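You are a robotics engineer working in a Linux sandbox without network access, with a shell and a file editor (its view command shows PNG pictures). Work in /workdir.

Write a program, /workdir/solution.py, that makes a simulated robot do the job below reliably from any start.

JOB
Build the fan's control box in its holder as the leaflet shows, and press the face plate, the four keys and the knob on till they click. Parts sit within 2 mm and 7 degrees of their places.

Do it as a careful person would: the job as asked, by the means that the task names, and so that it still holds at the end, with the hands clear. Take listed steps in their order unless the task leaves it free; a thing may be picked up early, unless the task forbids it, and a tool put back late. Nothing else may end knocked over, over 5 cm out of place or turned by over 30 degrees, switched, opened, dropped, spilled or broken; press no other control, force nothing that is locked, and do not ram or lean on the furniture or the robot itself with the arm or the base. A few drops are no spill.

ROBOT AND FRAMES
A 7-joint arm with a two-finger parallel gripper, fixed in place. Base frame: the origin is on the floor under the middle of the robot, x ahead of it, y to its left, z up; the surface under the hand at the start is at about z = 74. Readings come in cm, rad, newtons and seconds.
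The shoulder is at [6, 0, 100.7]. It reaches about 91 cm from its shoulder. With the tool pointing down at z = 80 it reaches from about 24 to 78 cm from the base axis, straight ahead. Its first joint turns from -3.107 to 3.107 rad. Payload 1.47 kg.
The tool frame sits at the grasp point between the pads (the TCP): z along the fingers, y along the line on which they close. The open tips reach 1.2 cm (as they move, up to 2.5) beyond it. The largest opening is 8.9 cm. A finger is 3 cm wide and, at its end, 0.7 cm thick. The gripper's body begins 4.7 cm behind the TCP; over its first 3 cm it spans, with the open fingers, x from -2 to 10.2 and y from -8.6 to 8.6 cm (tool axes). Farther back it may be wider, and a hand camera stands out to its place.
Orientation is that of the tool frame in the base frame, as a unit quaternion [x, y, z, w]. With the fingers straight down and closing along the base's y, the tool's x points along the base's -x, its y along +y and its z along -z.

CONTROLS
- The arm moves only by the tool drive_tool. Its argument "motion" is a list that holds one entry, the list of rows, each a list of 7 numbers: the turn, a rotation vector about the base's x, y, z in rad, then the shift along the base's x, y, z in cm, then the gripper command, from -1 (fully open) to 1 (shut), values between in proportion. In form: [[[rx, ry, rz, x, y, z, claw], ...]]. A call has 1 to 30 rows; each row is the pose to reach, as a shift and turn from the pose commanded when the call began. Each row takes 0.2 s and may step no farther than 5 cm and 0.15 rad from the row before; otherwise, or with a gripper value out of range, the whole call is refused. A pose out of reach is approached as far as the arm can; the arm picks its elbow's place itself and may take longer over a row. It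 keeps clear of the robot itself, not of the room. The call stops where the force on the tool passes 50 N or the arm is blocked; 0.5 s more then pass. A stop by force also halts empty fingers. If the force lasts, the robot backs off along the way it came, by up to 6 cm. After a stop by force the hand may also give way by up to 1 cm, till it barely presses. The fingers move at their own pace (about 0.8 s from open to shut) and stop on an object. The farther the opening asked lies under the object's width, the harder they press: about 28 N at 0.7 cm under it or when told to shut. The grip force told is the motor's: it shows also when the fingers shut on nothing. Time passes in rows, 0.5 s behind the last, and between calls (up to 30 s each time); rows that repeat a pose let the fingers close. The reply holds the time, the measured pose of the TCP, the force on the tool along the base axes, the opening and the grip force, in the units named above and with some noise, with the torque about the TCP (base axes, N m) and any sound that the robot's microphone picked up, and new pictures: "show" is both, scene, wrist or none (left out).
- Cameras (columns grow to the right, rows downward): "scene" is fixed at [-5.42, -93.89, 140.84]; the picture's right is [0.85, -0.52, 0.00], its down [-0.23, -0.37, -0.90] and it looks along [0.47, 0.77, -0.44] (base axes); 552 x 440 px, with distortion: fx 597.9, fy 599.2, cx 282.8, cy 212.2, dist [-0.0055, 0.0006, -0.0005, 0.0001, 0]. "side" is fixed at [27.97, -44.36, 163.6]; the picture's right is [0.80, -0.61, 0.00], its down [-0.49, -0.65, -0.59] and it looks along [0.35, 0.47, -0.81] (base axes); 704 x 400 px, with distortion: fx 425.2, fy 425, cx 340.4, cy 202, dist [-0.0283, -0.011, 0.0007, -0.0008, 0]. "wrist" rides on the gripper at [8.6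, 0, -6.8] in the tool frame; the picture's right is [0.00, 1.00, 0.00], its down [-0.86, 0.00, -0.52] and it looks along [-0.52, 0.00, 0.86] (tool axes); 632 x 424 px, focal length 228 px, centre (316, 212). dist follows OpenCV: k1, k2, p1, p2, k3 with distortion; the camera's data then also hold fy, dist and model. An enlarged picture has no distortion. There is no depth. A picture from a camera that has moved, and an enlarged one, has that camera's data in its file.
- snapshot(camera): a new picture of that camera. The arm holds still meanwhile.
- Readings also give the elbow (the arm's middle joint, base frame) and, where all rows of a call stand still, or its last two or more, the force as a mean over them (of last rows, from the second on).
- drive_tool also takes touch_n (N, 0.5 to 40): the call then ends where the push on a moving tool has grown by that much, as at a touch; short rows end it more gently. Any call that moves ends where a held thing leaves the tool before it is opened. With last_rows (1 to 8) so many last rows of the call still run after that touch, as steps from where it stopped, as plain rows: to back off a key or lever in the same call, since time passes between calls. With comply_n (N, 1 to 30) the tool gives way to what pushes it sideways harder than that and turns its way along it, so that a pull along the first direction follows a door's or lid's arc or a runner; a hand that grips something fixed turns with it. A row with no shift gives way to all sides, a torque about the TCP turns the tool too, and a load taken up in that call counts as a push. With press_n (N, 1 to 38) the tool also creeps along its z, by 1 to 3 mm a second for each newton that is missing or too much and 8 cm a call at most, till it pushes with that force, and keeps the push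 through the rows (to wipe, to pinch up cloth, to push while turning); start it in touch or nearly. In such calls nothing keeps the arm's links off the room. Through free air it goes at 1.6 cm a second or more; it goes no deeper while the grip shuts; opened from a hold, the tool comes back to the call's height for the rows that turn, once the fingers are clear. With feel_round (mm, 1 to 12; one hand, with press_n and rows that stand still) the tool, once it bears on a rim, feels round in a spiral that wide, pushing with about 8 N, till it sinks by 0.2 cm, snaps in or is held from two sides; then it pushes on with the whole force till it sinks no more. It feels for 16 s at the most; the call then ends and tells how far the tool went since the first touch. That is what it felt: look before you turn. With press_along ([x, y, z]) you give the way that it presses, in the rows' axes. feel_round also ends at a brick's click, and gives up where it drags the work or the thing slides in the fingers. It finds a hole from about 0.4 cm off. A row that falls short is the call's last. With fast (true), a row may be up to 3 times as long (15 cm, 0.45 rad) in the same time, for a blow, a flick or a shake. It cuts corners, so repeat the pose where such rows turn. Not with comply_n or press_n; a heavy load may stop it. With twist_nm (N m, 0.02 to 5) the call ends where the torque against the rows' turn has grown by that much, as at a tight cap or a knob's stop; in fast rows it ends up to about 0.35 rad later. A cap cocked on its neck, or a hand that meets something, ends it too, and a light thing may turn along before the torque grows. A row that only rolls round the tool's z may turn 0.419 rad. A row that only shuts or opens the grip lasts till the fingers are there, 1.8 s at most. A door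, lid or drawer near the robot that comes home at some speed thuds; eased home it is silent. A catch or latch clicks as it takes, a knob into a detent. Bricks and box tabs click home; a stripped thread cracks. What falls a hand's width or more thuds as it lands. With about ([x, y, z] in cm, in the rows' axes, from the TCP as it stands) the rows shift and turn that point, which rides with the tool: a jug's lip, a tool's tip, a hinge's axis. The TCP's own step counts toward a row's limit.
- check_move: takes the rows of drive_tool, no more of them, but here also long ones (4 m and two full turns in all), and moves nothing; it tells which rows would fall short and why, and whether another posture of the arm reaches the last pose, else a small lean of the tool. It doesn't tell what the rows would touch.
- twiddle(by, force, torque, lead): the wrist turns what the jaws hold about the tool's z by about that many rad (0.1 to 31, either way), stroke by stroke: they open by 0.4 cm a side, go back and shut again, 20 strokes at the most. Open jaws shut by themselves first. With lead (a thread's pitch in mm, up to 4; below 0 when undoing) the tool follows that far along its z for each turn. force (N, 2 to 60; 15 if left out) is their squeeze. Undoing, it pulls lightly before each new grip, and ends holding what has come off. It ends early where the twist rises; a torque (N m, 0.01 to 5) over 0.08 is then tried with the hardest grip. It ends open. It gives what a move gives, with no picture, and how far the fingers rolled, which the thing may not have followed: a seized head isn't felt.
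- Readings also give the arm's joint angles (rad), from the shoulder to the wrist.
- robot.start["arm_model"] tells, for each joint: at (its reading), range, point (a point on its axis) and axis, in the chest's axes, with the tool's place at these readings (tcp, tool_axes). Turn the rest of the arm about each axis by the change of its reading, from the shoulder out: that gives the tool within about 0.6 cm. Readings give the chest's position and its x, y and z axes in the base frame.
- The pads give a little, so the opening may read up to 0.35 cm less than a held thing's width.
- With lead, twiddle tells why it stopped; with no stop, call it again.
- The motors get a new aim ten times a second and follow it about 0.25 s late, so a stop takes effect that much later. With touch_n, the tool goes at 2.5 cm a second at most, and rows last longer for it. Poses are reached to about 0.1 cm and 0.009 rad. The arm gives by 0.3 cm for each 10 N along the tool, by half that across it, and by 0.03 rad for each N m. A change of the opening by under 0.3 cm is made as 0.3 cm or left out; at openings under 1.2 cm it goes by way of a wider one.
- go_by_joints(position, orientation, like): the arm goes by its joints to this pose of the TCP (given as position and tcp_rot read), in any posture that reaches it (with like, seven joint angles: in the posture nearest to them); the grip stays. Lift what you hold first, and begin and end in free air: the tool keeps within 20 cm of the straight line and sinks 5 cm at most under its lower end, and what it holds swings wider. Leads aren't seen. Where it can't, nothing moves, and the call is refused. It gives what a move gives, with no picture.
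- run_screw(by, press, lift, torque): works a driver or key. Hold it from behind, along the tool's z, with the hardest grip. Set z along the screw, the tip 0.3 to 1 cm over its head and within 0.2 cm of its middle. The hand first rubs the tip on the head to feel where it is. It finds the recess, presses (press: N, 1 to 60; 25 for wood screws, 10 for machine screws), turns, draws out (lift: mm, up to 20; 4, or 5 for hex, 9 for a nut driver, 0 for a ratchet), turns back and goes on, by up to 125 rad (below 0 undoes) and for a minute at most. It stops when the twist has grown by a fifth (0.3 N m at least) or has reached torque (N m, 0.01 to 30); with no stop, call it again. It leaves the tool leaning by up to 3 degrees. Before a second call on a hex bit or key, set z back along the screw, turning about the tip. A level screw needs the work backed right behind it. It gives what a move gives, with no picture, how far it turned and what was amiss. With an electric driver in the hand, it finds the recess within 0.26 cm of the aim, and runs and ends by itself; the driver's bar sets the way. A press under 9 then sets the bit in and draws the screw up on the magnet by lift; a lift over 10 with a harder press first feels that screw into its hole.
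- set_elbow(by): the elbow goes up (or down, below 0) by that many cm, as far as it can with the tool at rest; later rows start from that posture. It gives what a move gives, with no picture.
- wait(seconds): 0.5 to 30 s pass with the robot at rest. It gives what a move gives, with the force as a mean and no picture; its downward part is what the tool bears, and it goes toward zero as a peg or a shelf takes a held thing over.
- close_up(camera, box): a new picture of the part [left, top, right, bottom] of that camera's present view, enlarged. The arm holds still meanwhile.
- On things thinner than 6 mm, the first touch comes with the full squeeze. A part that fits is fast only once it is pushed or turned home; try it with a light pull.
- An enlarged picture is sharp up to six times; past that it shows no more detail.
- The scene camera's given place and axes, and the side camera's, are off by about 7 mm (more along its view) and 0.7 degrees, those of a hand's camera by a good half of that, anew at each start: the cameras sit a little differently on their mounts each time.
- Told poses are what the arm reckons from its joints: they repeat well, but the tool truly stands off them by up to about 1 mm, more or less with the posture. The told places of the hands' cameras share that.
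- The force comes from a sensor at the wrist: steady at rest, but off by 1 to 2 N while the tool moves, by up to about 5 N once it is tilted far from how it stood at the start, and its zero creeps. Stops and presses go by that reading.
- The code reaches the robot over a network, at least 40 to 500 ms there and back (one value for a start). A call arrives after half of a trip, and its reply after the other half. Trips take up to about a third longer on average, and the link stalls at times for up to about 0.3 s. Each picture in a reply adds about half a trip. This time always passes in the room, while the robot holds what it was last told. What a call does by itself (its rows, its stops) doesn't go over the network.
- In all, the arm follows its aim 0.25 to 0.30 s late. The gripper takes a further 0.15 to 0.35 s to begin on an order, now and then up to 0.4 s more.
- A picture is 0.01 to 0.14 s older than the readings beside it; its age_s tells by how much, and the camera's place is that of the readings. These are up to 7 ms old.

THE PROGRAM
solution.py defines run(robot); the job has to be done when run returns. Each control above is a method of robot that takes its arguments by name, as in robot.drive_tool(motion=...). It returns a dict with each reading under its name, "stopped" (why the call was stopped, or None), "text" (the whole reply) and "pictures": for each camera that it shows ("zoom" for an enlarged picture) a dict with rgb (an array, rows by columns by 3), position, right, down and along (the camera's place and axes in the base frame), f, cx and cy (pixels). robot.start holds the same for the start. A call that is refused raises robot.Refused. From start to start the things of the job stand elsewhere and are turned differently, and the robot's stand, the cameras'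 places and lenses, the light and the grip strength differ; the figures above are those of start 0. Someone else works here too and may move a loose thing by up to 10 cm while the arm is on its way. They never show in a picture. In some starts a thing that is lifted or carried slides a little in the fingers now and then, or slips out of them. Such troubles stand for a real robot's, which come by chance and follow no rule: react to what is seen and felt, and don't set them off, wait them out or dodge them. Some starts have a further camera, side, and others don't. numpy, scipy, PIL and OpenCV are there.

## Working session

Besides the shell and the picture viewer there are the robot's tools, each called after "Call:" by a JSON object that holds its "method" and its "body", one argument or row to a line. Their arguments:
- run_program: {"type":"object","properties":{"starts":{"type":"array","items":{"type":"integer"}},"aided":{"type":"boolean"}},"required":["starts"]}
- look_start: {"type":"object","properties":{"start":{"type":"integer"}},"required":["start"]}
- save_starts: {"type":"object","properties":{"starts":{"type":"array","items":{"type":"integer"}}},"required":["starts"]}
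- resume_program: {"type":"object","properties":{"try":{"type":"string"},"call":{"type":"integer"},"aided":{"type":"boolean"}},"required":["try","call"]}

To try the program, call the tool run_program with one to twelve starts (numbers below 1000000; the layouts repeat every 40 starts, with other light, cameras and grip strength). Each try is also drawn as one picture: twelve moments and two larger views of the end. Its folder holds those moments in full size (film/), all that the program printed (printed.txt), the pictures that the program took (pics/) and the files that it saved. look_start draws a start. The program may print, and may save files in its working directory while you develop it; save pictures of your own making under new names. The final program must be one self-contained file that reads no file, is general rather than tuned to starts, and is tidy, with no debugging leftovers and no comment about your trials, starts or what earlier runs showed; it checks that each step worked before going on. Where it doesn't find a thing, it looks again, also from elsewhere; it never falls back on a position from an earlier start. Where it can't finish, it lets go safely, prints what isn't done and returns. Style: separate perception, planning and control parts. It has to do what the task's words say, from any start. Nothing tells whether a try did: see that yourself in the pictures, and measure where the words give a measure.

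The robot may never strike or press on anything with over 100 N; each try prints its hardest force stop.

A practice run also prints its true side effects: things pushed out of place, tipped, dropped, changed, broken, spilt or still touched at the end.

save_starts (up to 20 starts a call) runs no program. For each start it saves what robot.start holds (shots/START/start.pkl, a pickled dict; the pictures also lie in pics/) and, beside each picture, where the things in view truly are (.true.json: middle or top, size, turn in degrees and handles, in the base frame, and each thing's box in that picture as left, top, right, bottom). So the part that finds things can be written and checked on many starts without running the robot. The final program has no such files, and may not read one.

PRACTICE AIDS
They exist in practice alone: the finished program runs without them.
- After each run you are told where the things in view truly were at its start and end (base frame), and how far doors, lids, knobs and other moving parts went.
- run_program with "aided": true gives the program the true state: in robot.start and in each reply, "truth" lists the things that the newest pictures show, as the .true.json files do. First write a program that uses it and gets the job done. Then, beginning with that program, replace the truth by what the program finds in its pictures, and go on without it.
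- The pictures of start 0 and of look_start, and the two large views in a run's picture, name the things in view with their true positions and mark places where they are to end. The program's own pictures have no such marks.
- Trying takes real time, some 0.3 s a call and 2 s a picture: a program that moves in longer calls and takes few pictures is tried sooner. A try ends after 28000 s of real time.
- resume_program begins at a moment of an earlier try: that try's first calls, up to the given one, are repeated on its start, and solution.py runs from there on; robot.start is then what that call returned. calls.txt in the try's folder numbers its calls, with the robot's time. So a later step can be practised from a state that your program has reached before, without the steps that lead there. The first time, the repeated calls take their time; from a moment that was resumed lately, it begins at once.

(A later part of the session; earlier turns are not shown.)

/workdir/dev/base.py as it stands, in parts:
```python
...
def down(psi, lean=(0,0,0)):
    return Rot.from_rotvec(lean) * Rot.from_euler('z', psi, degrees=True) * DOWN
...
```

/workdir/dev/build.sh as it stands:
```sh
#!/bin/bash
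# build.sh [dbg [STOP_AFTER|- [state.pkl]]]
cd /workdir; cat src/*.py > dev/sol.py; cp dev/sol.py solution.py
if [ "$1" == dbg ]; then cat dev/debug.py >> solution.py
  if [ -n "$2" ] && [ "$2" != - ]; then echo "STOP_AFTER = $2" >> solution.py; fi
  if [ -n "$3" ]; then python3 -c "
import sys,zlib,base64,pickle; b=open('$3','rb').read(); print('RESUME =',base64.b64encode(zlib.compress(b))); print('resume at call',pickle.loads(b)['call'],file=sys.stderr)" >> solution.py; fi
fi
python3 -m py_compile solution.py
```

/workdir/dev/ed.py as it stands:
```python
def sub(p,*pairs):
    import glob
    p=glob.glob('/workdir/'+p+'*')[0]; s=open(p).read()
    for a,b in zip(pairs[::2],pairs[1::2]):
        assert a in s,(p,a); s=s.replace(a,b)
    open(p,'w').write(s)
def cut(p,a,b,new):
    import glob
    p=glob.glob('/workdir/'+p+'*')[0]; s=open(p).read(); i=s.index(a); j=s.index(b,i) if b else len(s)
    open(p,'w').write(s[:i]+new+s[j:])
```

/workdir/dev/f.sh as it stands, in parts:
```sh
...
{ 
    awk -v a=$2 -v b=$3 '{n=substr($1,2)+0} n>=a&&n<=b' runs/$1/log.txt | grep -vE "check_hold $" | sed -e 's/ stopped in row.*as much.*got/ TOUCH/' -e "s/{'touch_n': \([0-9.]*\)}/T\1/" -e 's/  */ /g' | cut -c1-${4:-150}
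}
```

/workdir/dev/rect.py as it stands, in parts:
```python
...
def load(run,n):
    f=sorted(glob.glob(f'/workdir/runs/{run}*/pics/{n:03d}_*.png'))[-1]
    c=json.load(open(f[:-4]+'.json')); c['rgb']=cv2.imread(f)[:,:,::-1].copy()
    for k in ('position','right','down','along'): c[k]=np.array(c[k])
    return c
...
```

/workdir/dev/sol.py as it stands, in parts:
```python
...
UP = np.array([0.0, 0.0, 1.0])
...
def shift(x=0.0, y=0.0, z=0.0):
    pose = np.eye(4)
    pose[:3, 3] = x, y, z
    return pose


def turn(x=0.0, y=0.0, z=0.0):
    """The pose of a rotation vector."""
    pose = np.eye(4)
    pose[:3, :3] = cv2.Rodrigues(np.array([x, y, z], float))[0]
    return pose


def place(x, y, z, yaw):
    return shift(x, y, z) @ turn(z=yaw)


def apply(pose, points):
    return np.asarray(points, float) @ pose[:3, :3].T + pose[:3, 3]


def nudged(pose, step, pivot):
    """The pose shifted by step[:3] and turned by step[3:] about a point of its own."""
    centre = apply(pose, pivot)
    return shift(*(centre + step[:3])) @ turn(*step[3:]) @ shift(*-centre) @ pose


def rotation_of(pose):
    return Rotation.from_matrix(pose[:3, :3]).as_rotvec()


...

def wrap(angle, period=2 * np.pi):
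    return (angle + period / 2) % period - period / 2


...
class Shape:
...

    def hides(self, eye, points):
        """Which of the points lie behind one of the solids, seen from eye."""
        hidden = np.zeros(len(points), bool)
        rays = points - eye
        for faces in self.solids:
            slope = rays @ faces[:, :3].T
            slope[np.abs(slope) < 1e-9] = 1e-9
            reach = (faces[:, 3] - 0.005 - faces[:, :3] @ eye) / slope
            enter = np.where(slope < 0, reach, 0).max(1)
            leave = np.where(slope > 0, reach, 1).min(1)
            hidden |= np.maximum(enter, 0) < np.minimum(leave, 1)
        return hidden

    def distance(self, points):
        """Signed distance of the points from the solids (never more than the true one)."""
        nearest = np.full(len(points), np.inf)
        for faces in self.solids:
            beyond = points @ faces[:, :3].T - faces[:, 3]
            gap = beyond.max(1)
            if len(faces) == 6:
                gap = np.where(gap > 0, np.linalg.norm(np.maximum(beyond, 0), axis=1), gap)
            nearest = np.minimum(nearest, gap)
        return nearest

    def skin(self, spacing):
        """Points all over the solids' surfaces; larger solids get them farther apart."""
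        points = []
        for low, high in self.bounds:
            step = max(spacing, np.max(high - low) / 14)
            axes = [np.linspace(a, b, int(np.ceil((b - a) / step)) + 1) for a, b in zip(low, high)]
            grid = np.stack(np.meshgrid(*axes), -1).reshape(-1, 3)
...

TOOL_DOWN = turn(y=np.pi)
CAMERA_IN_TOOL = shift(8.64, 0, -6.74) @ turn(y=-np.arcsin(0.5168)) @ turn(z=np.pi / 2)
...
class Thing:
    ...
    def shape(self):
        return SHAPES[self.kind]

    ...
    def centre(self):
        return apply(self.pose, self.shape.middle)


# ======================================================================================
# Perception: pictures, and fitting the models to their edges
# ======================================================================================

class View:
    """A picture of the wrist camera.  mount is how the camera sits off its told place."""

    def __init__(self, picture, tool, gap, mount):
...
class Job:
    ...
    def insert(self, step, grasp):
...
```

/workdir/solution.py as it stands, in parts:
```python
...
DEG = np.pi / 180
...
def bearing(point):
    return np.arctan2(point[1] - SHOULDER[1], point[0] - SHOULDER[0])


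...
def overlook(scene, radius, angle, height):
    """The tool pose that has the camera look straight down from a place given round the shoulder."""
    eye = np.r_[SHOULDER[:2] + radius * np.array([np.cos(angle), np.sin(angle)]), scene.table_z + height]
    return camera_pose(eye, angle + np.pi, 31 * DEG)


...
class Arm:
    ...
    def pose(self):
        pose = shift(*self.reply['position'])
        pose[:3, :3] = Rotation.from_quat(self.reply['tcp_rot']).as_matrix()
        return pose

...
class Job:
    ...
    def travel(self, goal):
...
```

```bash
cd /workdir; ls runs/021_start6 runs/022_start6; head -c 1500 runs/021_start6/calls.txt; echo; tail -5 runs/021_start6/calls.txt; cat solution.py | head -50; cat runs/022_start6/printed.txt | head -c 3000
```

```text
runs/021_start6:
calls.txt
film
film.png
fits.pkl
log.txt
pics
printed.txt
solution.py
state00.pkl
state01.pkl
state02.pkl

runs/022_start6:
calls.txt
film
film.png
printed.txt
solution.py
1 2.1 s drive_tool
2 8.2 s drive_tool
3 8.4 s snapshot
4 11.7 s drive_tool
5 11.9 s snapshot
6 15.1 s drive_tool
7 15.3 s snapshot
8 18.6 s drive_tool
9 18.8 s snapshot
10 22.0 s drive_tool
11 22.2 s snapshot
12 25.4 s drive_tool
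13 25.6 s snapshot
14 28.9 s drive_tool
15 29.1 s snapshot
16 32.3 s drive_tool
17 32.5 s snapshot
18 35.7 s drive_tool
19 35.9 s snapshot
20 42.9 s drive_tool
21 43.1 s close_up
22 49.3 s drive_tool
23 49.5 s close_up
24 55.4 s drive_tool
25 55.6 s close_up
26 61.5 s drive_tool
27 61.7 s close_up
28 68.3 s drive_tool
29 68.5 s close_up
30 71.4 s drive_tool
31 71.6 s close_up
32 73.3 s drive_tool
33 73.5 s close_up
34 79.8 s drive_tool
35 80.0 s close_up
36 82.6 s drive_tool
37 82.8 s close_up
38 88.3 s drive_tool
39 88.5 s close_up
40 93.8 s drive_tool
41 94.0 s close_up
42 97.1 s drive_tool
43 97.3 s close_up
44 101.8 s drive_tool
45 102.0 s close_up
46 105.7 s drive_tool
47 105.9 s close_up
48 110.1 s drive_tool
49 110.3 s close_up
50 113.1 s drive_tool
51 113.3 s close_up
52 116.8 s drive_tool
53 117.0 s close_up
54 121.4 s drive_tool
55 121.6 s close_up
56 124.3 s drive_tool
57 124.5 s close_up
58 127.1 s drive_tool
59 127.3 s close_up
60 131.5 s drive_tool
61 131.7 s close_up
62 136.7 s drive_tool
63 136.9 s close_up
64 142.8 s drive_tool
65 143.1 s close_up
66 146.0 s drive_tool
67 146.2 s close_up
68 152.4 s drive_tool
69 152.6 s close_up
70 156.8 s drive_tool
71 157.0 s close_up
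72 159.0 s drive_tool
73 163.8 s drive_tool
74 163.9 s close_up
172 319.3 s drive_tool
173 320.2 s drive_tool
174 320.5 s close_up
175 321.6 s drive_tool
176 322.9 s drive_tool
"""Builds the fan control box in its holder, in the order of the leaflet.

The file has five parts: geometry and part models, perception, planning, control, and the job.
Lengths are in cm, angles in rad, poses are 4 x 4 matrices.  A part's own frame has its origin in
the middle of its underside, z up and x along its length (in the box: towards the timer).
"""
import copy
from dataclasses import dataclass, replace
from functools import lru_cache
from itertools import product

import cv2
import numpy as np
from scipy.optimize import linprog
from scipy.spatial.transform import Rotation

# ======================================================================================
# Geometry and part models
# ======================================================================================

DEG = np.pi / 180
UP = np.array([0.0, 0.0, 1.0])
inv = np.linalg.inv


def shift(x=0.0, y=0.0, z=0.0):
    pose = np.eye(4)
    pose[:3, 3] = x, y, z
    return pose


def turn(x=0.0, y=0.0, z=0.0):
    """The pose of a rotation vector."""
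    pose = np.eye(4)
    pose[:3, :3] = cv2.Rodrigues(np.array([x, y, z], float))[0]
    return pose


def place(x, y, z, yaw):
    return shift(x, y, z) @ turn(z=yaw)


def apply(pose, points):
    return np.asarray(points, float) @ pose[:3, :3].T + pose[:3, 3]


def nudged(pose, step, pivot):
    """The pose shifted by step[:3] and turned by step[3:] about a point of its own."""
    centre = apply(pose, pivot)
    return shift(*(centre + step[:3])) @ turn(*step[3:]) @ shift(*-centre) @ pose
time: 238.8
position: [69.28, -37.61, 83.38]
tcp_rot: [0.977, 0.031, 0.211, -0.005]
force: [-0.7, 0.2, 0.1]
torque: [-0.04, -0.08, 0.01]
finger_gap: 2.4
grip_force: 0.0
joint angles: [-3.065, -1.485, 1.571, 1.232, 1.89, 1.45, -1.237]
elbow: [35.53, -3.02, 103.2]
out of reach, approached as far as the arm can: row 1 (row 1: joint 1 at its end (1 is at the shoulder); short by 0.4 cm and 0.0 rad)
joints allow a turn about the tool's z of: [4.189, -1.745]
chest position: [0.01, 0.01, 100.7]
chest axes: [[1.0, 0.0, 0.0], [0.0, 1.0, 0.0], [0.0, 0.0, 1.0]]
True would fall short: row 1 (row 1: joint 1 at its end (1 is at the shoulder); short by 6.1 cm and 0.0 rad; another posture of the arm reaches the last pose)
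True would fall short: row 1 (row 1: joint 1 at its end (1 is at the shoulder); short by 5.4 cm and 0.0 rad; another posture of the arm reaches the last pose)
True would fall short: row 1 (row 1: joint 1 at its end (1 is at the shoulder); short by 2.9 cm and 0.017 rad; another posture of the arm reaches the last pose)
```

```bash
cd /workdir; python3 - <<'E'
import pickle,glob,numpy as np
np.set_printoptions(suppress=True,precision=3,linewidth=200)
for s in range(20):
    st=pickle.load(open(f'shots/{s}/start.pkl','rb'))
    print(s,st['position'],st['tcp_rot'],st['joint angles'],st['elbow'],st['chest position'])
print(st['arm_model'])
print(st.keys())
E
```

```text
0 [39.37, 12.79, 101.54] [0.0, 1.0, 0.0, 0.0] [1.267, -0.578, -0.726, 2.283, -0.382, 1.33, -2.419] [5.48, -13.2, 127.39] [-0.01, -0.0, 100.72]
1 [28.09, 29.69, 102.97] [0.0, 1.0, 0.0, 0.0] [0.925, -0.368, 0.005, 2.227, 0.002, 1.283, -2.213] [2.58, -4.51, 129.91] [0.01, 0.03, 100.68]
2 [44.04, 6.04, 100.21] [0.001, 1.0, 0.0, 0.001] [1.504, -0.77, -1.037, 2.206, -0.649, 1.428, -2.41] [9.3, -18.7, 123.6] [0.01, -0.01, 100.7]
3 [46.22, 2.41, 103.16] [0.0, 1.0, 0.001, 0.001] [0.911, -0.361, -0.733, 2.115, -0.246, 1.306, -2.864] [4.71, -7.39, 129.49] [-0.0, -0.0, 100.7]
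4 [49.17, -20.86, 98.95] [0.0, 1.0, 0.0, 0.0] [-0.407, 0.017, -0.044, 1.955, 0.0, 1.169, 2.691] [11.19, -2.52, 129.91] [-0.01, -0.02, 100.69]
5 [41.51, 20.49, 106.41] [0.0, 1.0, 0.0, 0.0] [1.07, -0.269, -0.475, 2.007, -0.124, 1.375, -2.508] [6.5, -3.99, 130.21] [0.0, -0.01, 100.69]
6 [40.68, 34.58, 104.57] [0.001, 1.0, 0.001, 0.001] [0.757, 0.033, 0.028, 1.777, 0.0, 1.33, -2.356] [10.4, 4.4, 129.8] [0.01, 0.01, 100.7]
7 [45.79, 6.74, 98.55] [0.001, 1.0, 0.0, 0.0] [1.59, -0.744, -1.134, 2.183, -0.675, 1.381, -2.405] [11.1, -18.09, 123.8] [0.01, 0.02, 100.71]
8 [41.27, 33.93, 104.52] [0.0, 1.0, 0.0, 0.0] [0.738, 0.033, 0.03, 1.777, -0.002, 1.33, -2.374] [10.5, 4.29, 129.8] [0.01, -0.01, 100.69]
9 [44.67, 17.43, 105.56] [0.0, 1.0, 0.001, 0.001] [1.705, -0.459, -1.047, 1.97, -0.398, 1.424, -2.375] [11.9, -9.91, 128.1] [-0.01, 0.01, 100.71]
10 [44.04, -14.26, 102.69] [0.001, 1.0, 0.0, 0.0] [-1.829, -0.773, 1.087, 2.073, 0.668, 1.51, 2.204] [15.31, 16.92, 123.4] [0.01, -0.0, 100.7]
11 [38.91, 4.1, 108.28] [0.0, 1.0, 0.0, 0.0] [1.328, -0.831, -0.763, 2.136, -0.538, 1.66, -2.44] [4.88, -19.39, 123.3] [0.0, 0.0, 100.7]
12 [26.97, 44.93, 100.14] [0.0, 1.0, 0.001, -0.001] [1.131, 0.066, 0.003, 1.862, 0.002, 1.211, -2.009] [8.98, 6.5, 129.6] [0.01, -0.0, 100.7]
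13 [35.62, 2.24, 108.86] [0.002, 1.0, -0.001, -0.001] [1.126, -0.859, -0.634, 2.204, -0.468, 1.679, -2.512] [0.5, -18.88, 122.98] [-0.02, 0.01, 100.69]
14 [46.87, 25.61, 101.93] [0.001, 1.0, 0.0, 0.0] [0.497, 0.014, 0.063, 1.874, 0.0, 1.253, -2.581] [10.8, 3.0, 129.89] [0.01, 0.0, 100.68]
15 [43.45, -15.97, 101.23] [0.0, 1.0, 0.0, 0.0] [-0.642, -0.241, 0.216, 2.157, 0.054, 1.222, 2.691] [5.11, 2.09, 130.4] [-0.0, 0.0, 100.72]
16 [24.22, 39.85, 106.34] [0.0, 1.0, 0.0, 0.0] [1.127, -0.14, 0.014, 1.916, 0.002, 1.365, -2.0] [6.38, 0.99, 130.37] [-0.01, -0.01, 100.68]
17 [44.68, -12.13, 99.47] [-0.001, 1.0, 0.0, 0.0] [-1.82, -0.866, 1.136, 2.143, 0.764, 1.489, 2.19] [15.81, 19.1, 121.39] [0.0, -0.0, 100.7]
18 [44.93, -11.13, 104.23] [0.0, 1.0, 0.0, -0.001] [-1.745, -0.763, 1.063, 2.039, 0.648, 1.545, 2.292] [13.7, 17.29, 123.61] [-0.01, -0.01, 100.69]
19 [46.16, 3.43, 100.84] [0.001, 1.0, 0.0, 0.0] [1.552, -0.801, -1.103, 2.128, -0.7, 1.478, -2.454] [10.29, -19.48, 122.82] [-0.01, -0.0, 100.71]
{'at': [1.55125, -0.80111, -1.1027, 2.12773, -0.69935, 1.47777, -2.45411], 'range': [[-3.05433, 3.05433], [-2.02458, 2.05949], [-3.05433, 3.05433], [-0.05236, 3.15905], [-3.05433, 3.05433], [-1.65806, 3.10669], [-3.05433, 3.05433]], 'point': [[6.0, 0.0, 0.0], [6.0, 0.0, 0.0], [5.59, -21.04, 20.39], [10.31, -19.48, 22.09], [40.27, -1.37, 24.82], [40.27, -1.37, 24.82], [46.15, 3.45, 15.12]], 'axis': [[0.0, 0.0, 1.0], [-0.9998, 0.0195, 0.0], [-0.014, -0.7179, 0.696], [-0.439, 0.6298, 0.6408], [0.7701, 0.6312, -0.0928], [-0.6339, 0.7734, -0.0001], [0.0001, -0.0001, -1.0]], 'slides': [False, False, False, False, False, False, False], 'tcp': [46.15, 3.45, 0.14], 'tool_axes': [[-1.0, 0.001, -0.0001], [0.001, 1.0, -0.0001], [0.0001, -0.0001, -1.0]]}
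dict_keys(['stopped', 'text', 'time', 'position', 'tcp_rot', 'force', 'torque', 'finger_gap', 'grip_force', 'joint angles', 'elbow', 'chest position', 'chest axes', 'pictures', 'arm_model'])
```

```bash
cd /workdir; dev/build.sh; cat >> solution.py <<'E'

def run(robot):
    np.set_printoptions(suppress=True, precision=2, linewidth=200)
    job = Job(robot); arm = job.arm
    def J(tag): print(tag, np.round(arm.reply['joint angles'],2), 'el', arm.reply['elbow'][2], 'b%.2f' % bearing(arm.pose[:3,3]), 't', arm.reply['time'])
    J('start')
    p = arm.pose
    arm.reply = robot.set_elbow(by=20); J('up'); print(np.round((arm.pose-p)[:3,3],2), arm.reply['text'].splitlines()[-4:-2])
    arm.aim = arm.pose
    b = bearing(p[:3,3])
    try:
        arm.reply = robot.go_by_joints(position=arm.reply['position'], orientation=arm.reply['tcp_rot'], like=[b,0,0,1.9,0,1.2,arm.reply['joint angles'][6]]); J('gbj'); arm.aim = arm.pose
        print(np.round((arm.pose-p)[:3,3],2))
    except robot.Refused as e: print('refused', e)
    for r,a in ((42,54),(42,-42),(68,-36),(68,52),(42,22),(60,-30),(40,40),(66,-30)):
        job.travel(overlook(job.scene, r, a*DEG, 28)); J(f'o{r},{a}')
    arm.reply = robot.set_elbow(by=20); J('up'); arm.aim = arm.pose
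E
echo ok
```

```text
ok
```

Call:
{"method": "run_program", "body": {
  "starts": [6,17]
}}

```text
start 6: the program ran to its end; ended at 43 s after 11 calls; force stops 0; side effects: none; picture: runs/023_start6/film.png
truly, at the start (base frame, cm): cream switch case middle [43.1, 18.0, 74.8], turned -91.0 degrees; black key stem middle [74.2, -43.4, 76.0], turned -52.0 degrees; black key stem middle [75.3, -37.7, 76.0], turned -86.0 degrees; black key stem middle [50.8, -10.7, 76.0], turned 168.0 degrees; black key stem middle [47.7, -6.5, 76.0], turned 87.0 degrees; orange pilot lamp middle [76.0, -13.3, 75.7], turned 56.0 degrees; steel latch bar middle [76.7, -3.6, 74.2], turned -60.0 degrees; copper speed contact middle [63.5, -19.0, 75.5], turned -90.0 degrees; copper speed contact middle [63.5, -22.0, 75.5], turned -90.0 degrees; copper speed contact middle [63.5, -25.0, 75.5], turned -90.0 degrees; brass contact rail middle [63.5, -32.3, 75.5], turned -90.0 degrees; clockwork timer middle [80.7, 29.6, 76.1], turned 48.0 degrees; grey face plate middle [72.8, 17.2, 74.8], turned -4.0 degrees; red push key middle [68.8, -38.8, 74.7], turned -114.0 degrees; white push key middle [46.7, -0.7, 74.7], turned -117.0 degrees; yellow push key middle [46.6, -31.4, 74.7], turned 77.0 degrees
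truly, at the end (base frame, cm): cream switch case middle [43.1, 18.0, 74.8], turned -91.0 degrees; black key stem middle [74.2, -43.4, 76.0], turned -52.0 degrees; black key stem middle [75.3, -37.7, 76.0], turned -86.0 degrees; black key stem middle [50.8, -10.7, 76.0], turned 168.0 degrees; black key stem middle [47.7, -6.5, 76.0], turned 87.0 degrees; orange pilot lamp middle [76.0, -13.3, 75.7], turned 56.0 degrees; steel latch bar middle [76.7, -3.6, 74.2], turned -60.0 degrees; copper speed contact middle [63.5, -19.0, 75.5], turned -90.0 degrees; copper speed contact middle [63.5, -22.0, 75.5], turned -90.0 degrees; copper speed contact middle [63.5, -25.0, 75.5], turned -90.0 degrees; brass contact rail middle [63.5, -32.3, 75.5], turned -90.0 degrees; clockwork timer middle [80.7, 29.6, 76.1], turned 48.0 degrees; grey face plate middle [72.8, 17.2, 74.8], turned -4.0 degrees; red push key middle [68.8, -38.8, 74.7], turned -114.0 degrees; white push key middle [46.7, -0.7, 74.7], turned -117.0 degrees; yellow push key middle [46.6, -31.4, 74.7], turned 77.0 degrees
start [ 0.76  0.03  0.03  1.78  0.    1.33 -2.36] el 129.8 b0.78 t 0.0
up [ 0.76  0.03  0.03  1.78  0.    1.33 -2.36] el 129.8 b0.78 t 1.0
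[0. 0. 0.] ['elbow: [10.4, 4.4, 129.8]', 'out of reach, approached as far as the arm can: row 1']
gbj [ 0.76  0.03  0.03  1.78  0.    1.33 -2.36] el 129.8 b0.78 t 1.9
[-0.01  0.    0.  ]
o42,54 [ 0.71 -0.54  0.33  2.9   0.51  0.25 -0.36] el 128.4 b0.94 t 8.0
o42,-42 [-0.71 -0.53 -0.04  2.92 -0.08  0.22  0.05] el 128.57 b-0.73 t 14.4
o68,-36 [-0.62  0.33 -0.    1.99  0.    0.28  0.01] el 126.7 b-0.63 t 17.6
o68,52 [ 0.35  0.4   0.57  1.96 -0.53  0.33  0.38] el 126.01 b0.91 t 23.9
o42,22 [ 0.18 -0.54  0.3   2.9   0.44  0.24 -0.31] el 128.4 b0.38 t 27.6
o60,-30 [-0.5   0.1  -0.02  2.31  0.01  0.2  -0.01] el 129.31 b-0.52 t 31.8
o40,40 [ 0.46 -0.65  0.36  2.95  0.55  0.3  -0.37] el 126.99 b0.70 t 36.5
o66,-30 [-0.42  0.28 -0.1   2.07  0.08  0.26 -0.06] el 127.52 b-0.52 t 41.4
up [-0.42  0.28 -0.1   2.07  0.08  0.26 -0.06] el 127.52 b-0.52 t 42.4

start 17: the program ran to its end; ended at 48 s after 12 calls; force stops 0; side effects: none; picture: runs/023_start17/film.png
truly, at the start (base frame, cm): cream switch case middle [33.2, 25.2, 74.8], turned -140.0 degrees; black key stem middle [48.2, 17.1, 76.0], turned -120.0 degrees; black key stem middle [54.4, -20.5, 76.0], turned 107.0 degrees; black key stem middle [55.7, -10.6, 76.0], turned 65.0 degrees; black key stem middle [36.0, -11.0, 76.0], turned -2.0 degrees; orange pilot lamp middle [63.8, -29.0, 75.7], turned -110.0 degrees; steel latch bar middle [73.8, 1.7, 74.2], turned -88.0 degrees; copper speed contact middle [58.5, -9.0, 75.5], turned -90.0 degrees; copper speed contact middle [58.5, -12.0, 75.5], turned -90.0 degrees; copper speed contact middle [58.5, -15.0, 75.5], turned -90.0 degrees; brass contact rail middle [58.5, -22.3, 75.5], turned -90.0 degrees; clockwork timer middle [58.5,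 41.1, 76.1], turned -111.0 degrees; grey face plate middle [56.1, 29.0, 74.8], turned 157.0 degrees; red push key middle [43.5, -23.7, 74.7], turned 159.0 degrees; white push key middle [65.3, -18.5, 74.7], turned -102.0 degrees; yellow push key middle [67.6, -26.8, 74.7], turned 73.0 degrees
truly, at the end (base frame, cm): cream switch case middle [33.2, 25.2, 74.8], turned -140.0 degrees; black key stem middle [48.2, 17.1, 76.0], turned -120.0 degrees; black key stem middle [54.4, -20.5, 76.0], turned 107.0 degrees; black key stem middle [55.7, -10.6, 76.0], turned 65.0 degrees; black key stem middle [36.0, -11.0, 76.0], turned -2.0 degrees; orange pilot lamp middle [63.8, -29.0, 75.7], turned -110.0 degrees; steel latch bar middle [73.8, 1.7, 74.2], turned -88.0 degrees; copper speed contact middle [58.5, -9.0, 75.5], turned -90.0 degrees; copper speed contact middle [58.5, -12.0, 75.5], turned -90.0 degrees; copper speed contact middle [58.5, -15.0, 75.5], turned -90.0 degrees; brass contact rail middle [58.5, -22.3, 75.5], turned -90.0 degrees; clockwork timer middle [58.5, 41.1, 76.1], turned -111.0 degrees; grey face plate middle [56.1, 29.0, 74.8], turned 157.0 degrees; red push key middle [43.5, -23.7, 74.7], turned 159.0 degrees; white push key middle [65.3, -18.5, 74.7], turned -102.0 degrees; yellow push key middle [67.6, -26.8, 74.7], turned 73.0 degrees
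start [-1.82 -0.87  1.14  2.14  0.76  1.49  2.19] el 121.39 b-0.30 t 0.0
up [-1.04 -0.3   0.66  2.2   0.2   1.18  2.67] el 129.9 b-0.30 t 1.8
[ 0.   -0.03 -0.09] ['elbow: [6.4, 5.69, 129.9]', 'out of reach, approached as far as the arm can: row 1']
gbj [-0.63 -0.24  0.3   2.2   0.08  1.17  2.77] el 130.29 b-0.31 t 3.2
[-0.02 -0.07 -0.09]
o42,54 [ 0.82 -0.53  0.19  2.91  0.29  0.23 -0.2 ] el 128.61 b0.94 t 13.2
o42,-42 [-0.63 -0.53 -0.15  2.91 -0.24  0.22  0.17] el 128.62 b-0.73 t 19.4
o68,-36 [-0.5   0.33 -0.13  1.99  0.12  0.28 -0.08] el 126.7 b-0.63 t 22.7
o68,52 [ 0.49  0.37  0.42  1.97 -0.4   0.31  0.29] el 126.3 b0.91 t 29.1
o42,22 [ 0.3  -0.53  0.13  2.91  0.19  0.22 -0.14] el 128.59 b0.38 t 33.0
o60,-30 [-0.28  0.11 -0.24  2.3   0.12  0.19 -0.09] el 129.28 b-0.52 t 37.2
o40,40 [ 0.57 -0.64  0.21  2.97  0.31  0.27 -0.2 ] el 127.28 b0.70 t 42.1
o66,-30 [-0.22  0.29 -0.3   2.07  0.23  0.26 -0.16] el 127.39 b-0.52 t 47.1
up [-0.22  0.29 -0.3   2.07  0.23  0.26 -0.16] el 127.39 b-0.52 t 48.2
```

```bash
cd /workdir; for r in 021_start8 021_start2 021_start9 019_start14; do echo == $r; awk '/\] press /{p=1} /STATE|build_in/{p=0} p' runs/$r/log.txt | grep -E "press|touch_n': (12|24|34|40)|STOP|heard" | sed -e 's/ stopped in row.*as much.*got/ TOUCH/' -e "s/{'touch_n': \([0-9.]*\)}/T\1/" -e 's/  */ /g' -e 's/gap [-0-9.]*//' | cut -c1-140; done
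```

```text
== 021_start8
[346] press grey plate x0.0 plate
[351] drive 28 T12 [58.13, 13.55, 80.84] F [-0.3, -0.2, 1.5]  TOUCH
[353] STOP time: 688.5 | position: [58.2, 13.49, 80.7] | tcp_rot: [0.708, 0.706, 0.001, 0.003] | force: [-1.7, -0.8, 3.7] | torque: [0.03, 0
[353] drive 27 T24 [58.2, 13.49, 80.7] F [-1.7, -0.8, 3.7]  stopped in row 14: the force on the tool passed its limit at 50 N (the readings 
[372] press blue key x0.6 blue key
[375] drive 28 T12 [55.99, 12.33, 82.53] F [-0.6, -0.4, 1.2]  TOUCH heard: snap
[412] press yellow key x-1.8 yellow key
[415] drive 28 T12 [56.0, 14.77, 82.54] F [0.8, -0.1, -0.2]  TOUCH heard: snap
[454] press red key x-6.6 red key
[457] drive 28 T12 [56.06, 19.6, 82.53] F [0.8, 0.0, 0.0]  TOUCH heard: snap
[477] press black knob x5.8 knob
[480] drive 28 T12 [56.07, 7.1, 82.49] F [0.1, -0.2, 1.7]  TOUCH
[482] drive 27 T24 [56.03, 7.09, 82.37] F [-0.3, -0.4, 2.3]  TOUCH heard: snap
== 021_start2
[306] press grey plate x0.0 plate
[311] drive 28 T12 [58.19, 13.52, 80.87] F [-0.2, -0.9, 1.3]  TOUCH
[313] drive 27 T24 [58.04, 13.51, 80.78] F [-0.6, -1.4, 2.7]  TOUCH heard: snap
[332] press blue key x0.6 blue key
[335] drive 28 T12 [55.95, 12.36, 82.61] F [0.7, -0.5, 0.3]  TOUCH heard: snap
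[372] press white key x-4.2 white key
[375] drive 28 T12 [56.02, 17.05, 82.57] F [-0.2, -0.6, 1.2]  TOUCH heard: snap
[395] press red key x-6.6 red key
[398] drive 28 T12 [56.04, 19.52, 82.57] F [-0.9, -1.2, 1.4]  TOUCH heard: snap
[435] press black knob x5.8 knob
[438] drive 28 T12 [56.03, 7.23, 82.55] F [0.1, -0.7, 1.8]  TOUCH
[440] drive 27 T24 [56.14, 7.18, 82.54] F [-0.1, -0.3, 3.0]  TOUCH
[442] drive 27 T34 [56.05, 7.11, 82.43] F [-1.3, -0.7, 3.2]  TOUCH heard: snap
== 021_start9
[407] press grey plate x0.0 plate
[411] drive 28 T12 [58.2, 8.73, 80.89] F [-0.1, -0.5, 0.9]  TOUCH
[413] drive 27 T24 [58.26, 8.69, 80.88] F [-2.1, -0.9, 4.2]  TOUCH
[415] drive 27 T34 [58.24, 8.72, 80.78] F [-2.3, -0.9, 3.7]  TOUCH heard: snap
[435] press blue key x0.6 blue key
[438] drive 28 T12 [56.02, 7.35, 82.56] F [-0.1, -0.4, 0.6]  TOUCH heard: snap
[457] press yellow key x-1.8 yellow key
[460] drive 28 T12 [56.12, 9.77, 82.64] F [0.6, 0.0, -0.3]  TOUCH heard: snap
[534] press red key x-6.6 red key
[537] drive 28 T12 [56.15, 14.53, 82.58] F [0.3, -0.1, 0.7]  TOUCH heard: snap
[557] press black knob x5.8 knob
[560] drive 28 T12 [56.09, 2.09, 82.56] F [-0.2, -0.1, 1.5]  TOUCH
[562] drive 27 T24 [56.15, 2.07, 82.55] F [-0.8, -0.1, 2.4]  TOUCH
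[564] drive 27 T34 [56.09, 2.04, 82.42] F [-1.9, -0.3, 4.3]  TOUCH heard: snap
== 019_start14
[344] press grey plate x0.0 plate
[349] drive 28 T30 [68.22, 8.41, 80.73] F [-2.4, 0.2, 2.4]  TOUCH heard: snap
[386] press blue key x0.6 blue key
[389] drive 28 T30 [65.98, 7.3, 82.54] F [-1.8, 0.5, 2.7]  TOUCH heard: snap
[427] press yellow key x-1.8 yellow key
[430] drive 28 T30 [66.07, 9.77, 82.52] F [-2.1, 0.3, 2.6]  TOUCH heard: snap
[449] press white key x-4.2 white key
[454] drive 23 T40 [66.12, 12.08, 82.6] F [-17.5, -5.1, 32.5]  
[455] ! press Stuck the white key did not click
```

```bash
cd /workdir; cp -r src dev/src_v2; grep -h -A1 -E "check_hold|fit#.* pick " runs/021_start{2,8,9}/log.txt | grep -E "pick|check_hold .* s" | awk '{print $3,$4,$NF}' | sort | awk '{k=$1" "$2; a[k]=a[k]" "$3} END{for(k in a) print k, a[k]}' | sort; for r in 021_start2 021_start8; do grep -B1 -E "fit#.* pick " runs/$r/log.txt | grep -oE "gap [0-9.]+|pick [a-z]+" | paste - - | awk '{printf "%s:%s ", $4,$2}'; echo; done; grep -h "recognise" runs/021_start{2,8,9}/log.txt runs/019_start{1,7,14}/log.txt | awk '{k=$4; if ($5=="key"||$5=="rack") k=$5; a[k]=a[k]" "$NF} END{for(k in a) print k, a[k]}' | sed 's/s0//g; s/\/0/\//g'
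```

```text
check_hold bar  s0.40/0.37 s0.40/0.38 s0.80/0.80 s0.82/0.82
check_hold case  s0.74/0.74 s0.75/0.75 s0.76/0.76
check_hold contact  s0.61/0.61 s0.69/0.63 s0.69/0.63 s0.76/0.71 s0.76/0.75 s0.78/0.71 s0.80/0.73 s0.85/0.79 s0.87/0.79
check_hold key  s0.68/0.68 s0.69/0.69 s0.72/0.71 s0.78/0.76 s0.79/0.75 s0.86/0.86 s0.87/0.86 s0.90/0.90 s0.92/0.92 s0.95/0.95 s0.95/0.95 s0.97/0.97
check_hold knob  s0.80/0.78 s0.80/0.79 s0.94/0.93
check_hold lamp  s0.59/0.57 s0.71/0.68 s0.79/0.77
check_hold plate  s0.90/0.89 s0.93/0.92 s0.94/0.92
check_hold rail  s0.63/0.63 s0.84/0.84 s0.85/0.85
check_hold stem  s0.73/0.72 s0.75/0.71 s0.78/0.77 s0.79/0.77 s0.81/0.80 s0.81/0.80 s0.82/0.82 s0.83/0.81 s0.85/0.83 s0.86/0.84 s0.91/0.91 s0.94/0.91
check_hold timer  s0.74/0.73 s0.75/0.75 s0.75/0.75
pick bar  s0.81/0.79 s0.84/0.82 s0.88/0.87
pick case  s0.77/0.77 s0.80/0.80 s0.80/0.80
pick hand  s0.62/0.53 s0.78/0.78 s0.79/0.66 s0.80/0.67 s0.82/0.82 s0.86/0.74 s0.87/0.78 s0.87/0.87 s0.91/0.81 s0.94/0.91 s0.94/0.94 s0.99/0.99
pick key  s0.47/0.35 s0.71/0.67 s0.75/0.71 s0.75/0.75 s0.76/0.72 s0.80/0.76 s0.81/0.76 s0.82/0.82 s0.83/0.75 s0.85/0.80 s0.87/0.87 s0.90/0.90 s0.90/0.90 s0.91/0.89 s0.92/0.91
pick knob  s0.73/0.70 s0.81/0.78 s0.83/0.82 s0.86/0.82
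pick lamp  s0.66/0.62 s0.71/0.70 s0.83/0.80
pick plate  s0.94/0.94 s0.95/0.94 s0.96/0.95 s0.99/0.99
pick stem  s0.75/0.70 s0.79/0.78 s0.81/0.81 s0.83/0.82 s0.89/0.89 s0.92/0.91 s0.93/0.93 s0.94/0.86 s0.95/0.94 s0.95/0.95 s0.96/0.88 s0.97/0.93 s1.00/0.99 s1.00/1.00
pick timer  s0.80/0.80 s0.83/0.83 s0.85/0.84 s0.87/0.86
case:5.81 stem:0.99 stem:0.99 stem:0.99 stem:0.99 bar:2.0 hand:1.21 hand:1.21 hand:1.21 hand:0.4 timer:4.31 lamp:0.92 plate:5.81 key:2.6 key:2.6 key:2.6 key:2.6 knob:3.19 knob:3.04 
case:5.8 stem:1.01 stem:1.01 stem:1.04 stem:1.01 stem:1.01 bar:2.0 hand:1.21 hand:1.21 hand:1.21 hand:0.4 timer:4.36 lamp:0.92 plate:5.8 plate:5.8 key:2.59 key:2.0 key:2.59 key:2.59 key:2.59 knob:3.2 
key  .99/.99 .86/.86 .83/.83 .93/.93 .84/.84 .83/.83 .83/.83 .83/.83 .86/.86 .67/.67 .99/.99 .74/.74 .93/.93 .83/.83 .72/.72 .83/.83 .99/.99 .83/.83 .67/.67 .99/.99 .82/.82 .99/.99 .68/.68 .67/.67 .97/.97 .68/.68 .99/.99 .79/.79 .80/.80 .99/.99 .80/.80 .99/.99
block  .96/.96 .66/.65 .65/.64 .56/.56 .58/.57 .99/.99
plate  .99/.99 .94/.94 .99/.99 .99/.99 .99/.99 .98/.98 .98/.98
timer  .75/.75 .73/.73 .76/.76 .76/.76 .76/.76 .74/.74 .73/.73 .75/.75 .75/.74 .66/.66
knob  .96/.96 .97/.97 .29/.21 .98/.98 s1.00/1.00 .94/.94 .98/.98 .99/.98
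case  .82/.82 .84/.84 .83/.83 .86/.86 .86/.86 .83/.83
lamp  .99/.99 s1.00/1.00 s1.00/1.00 s1.00/1.00 s1.00/1.00 .88/.88
rack  .94/.94 .84/.84 .94/.94 .99/.99 .94/.94 s1.00/1.00 .99/.99 .99/.99 s1.00/1.00 .94/.94 s1.00/1.00 .93/.93
stem  .95/.91 .95/.93 .98/.96 s1.00/1.00 s1.00/1.00 s1.00/1.00 s1.00/1.00 s1.00/1.00 s1.00/1.00 s1.00/1.00 s1.00/1.00 s1.00/1.00 s1.00/1.00 s1.00/1.00 s1.00/1.00 s1.00/1.00 s1.00/1.00 .35/.25 s1.00/1.00 s1.00/1.00 s1.00/1.00 .98/.98 s1.00/1.00 s1.00/1.00 s1.00/1.00 s1.00/1.00 s1.00/1.00 s1.00/1.00 s1.00/1.00 s1.00/1.00
bar  .76/.76 .75/.75 .77/.77 .86/.86 .81/.81 .82/.82
```

```bash
cd /workdir
python3 - <<'E'
import sys; sys.path.insert(0,'dev')
from ed import *
sub('src/10',
"from scipy.optimize import linprog\n", "",
"UP = np.array([0.0, 0.0, 1.0])\n", "X, Y, UP = np.eye(3)\n",
'''def wrap(angle, period=2 * np.pi):''',
'''def unit(vector):
    return vector / np.linalg.norm(vector)


def aligning(start, end):
    """The least turn that takes one unit vector to another."""
    axis = np.cross(start, end)
    size = np.linalg.norm(axis)
    return turn(*(axis / size if size > 1e-9 else X) * np.arctan2(size, start @ end))


def face_of(pose):
    """The direction along one of a thing's own axes that points most nearly up."""
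    axis = np.abs(pose[2, :3]).argmax()
    return np.eye(3)[axis] * np.sign(pose[2, axis])


def slant_of(pose):
    """The angle by which a thing is off resting squarely on one of its faces."""
    return np.arccos(min(np.abs(pose[2, :3]).max(), 1))


def wrap(angle, period=2 * np.pi):''')
cut('src/10', "    def hides(self, eye, points):", "    def distance(self, points):",
'''    def hides(self, eye, points):
        """Which of the points lie behind one of the solids, seen from eye."""
        hidden = np.zeros(len(points), bool)
        rays = points - eye
        for faces in self.solids:
            slope = rays @ faces[:, :3].T
            slope[np.abs(slope) < 1e-9] = 1e-9
            reach = (faces[:, 3] - 0.005 - faces[:, :3] @ eye) / slope
            enter = np.where(slope < 0, reach, 0).max(1)
            leave = np.where(slope > 0, reach, 1).min(1)
            hidden |= np.maximum(enter, 0) < np.minimum(leave, 1)
        return hidden

    def bottom(self, pose):
        return apply(pose, self.corners)[:, 2].min()

    def on(self, pose, height):
        """The pose, raised or lowered so that the shape's lowest point is at that height."""
        return shift(z=height - self.bottom(pose)) @ pose

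    def laid(self, face, spot, height, yaw=0.0):
        """The pose in which it rests at that height with its middle over the spot and that direction up."""
        return self.on(place(*spot[:2], 0, yaw) @ aligning(face, UP) @ shift(*-self.middle), height)

    def levelled(self, pose):
        """The pose, tipped about the middle onto its nearest face."""
        tip = rotation_of(aligning(pose[:3, :3] @ face_of(pose), UP))
        return nudged(pose, np.r_[0, 0, 0, tip], self.middle)

''')
sub('src/10',
'''TOOL_DOWN = turn(y=np.pi)''',
'''# The parts that are the same upside down.
REVERSIBLE = ('stem', 'bar')
# The directions of its own, besides z, that a part may have up after a fall.
TUMBLES = {'case': [-UP], 'stem': [Y], 'contact': [Y, X], 'rail': [Y], 'timer': [Y], 'lamp': [Y],
           'plate': [-UP], 'key': [-UP, Y, X], 'knob': [-UP, Y]}

TOOL_DOWN = turn(y=np.pi)''',
'''        return apply(self.pose, self.shape.middle)
''',
'''        return apply(self.pose, self.shape.middle)

    @property
    def corners(self):
        return apply(self.pose, self.shape.corners)

    @property
    def radius(self):
        return np.linalg.norm(self.shape.size) / 2
''')
E
```

```text
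(no output)
```

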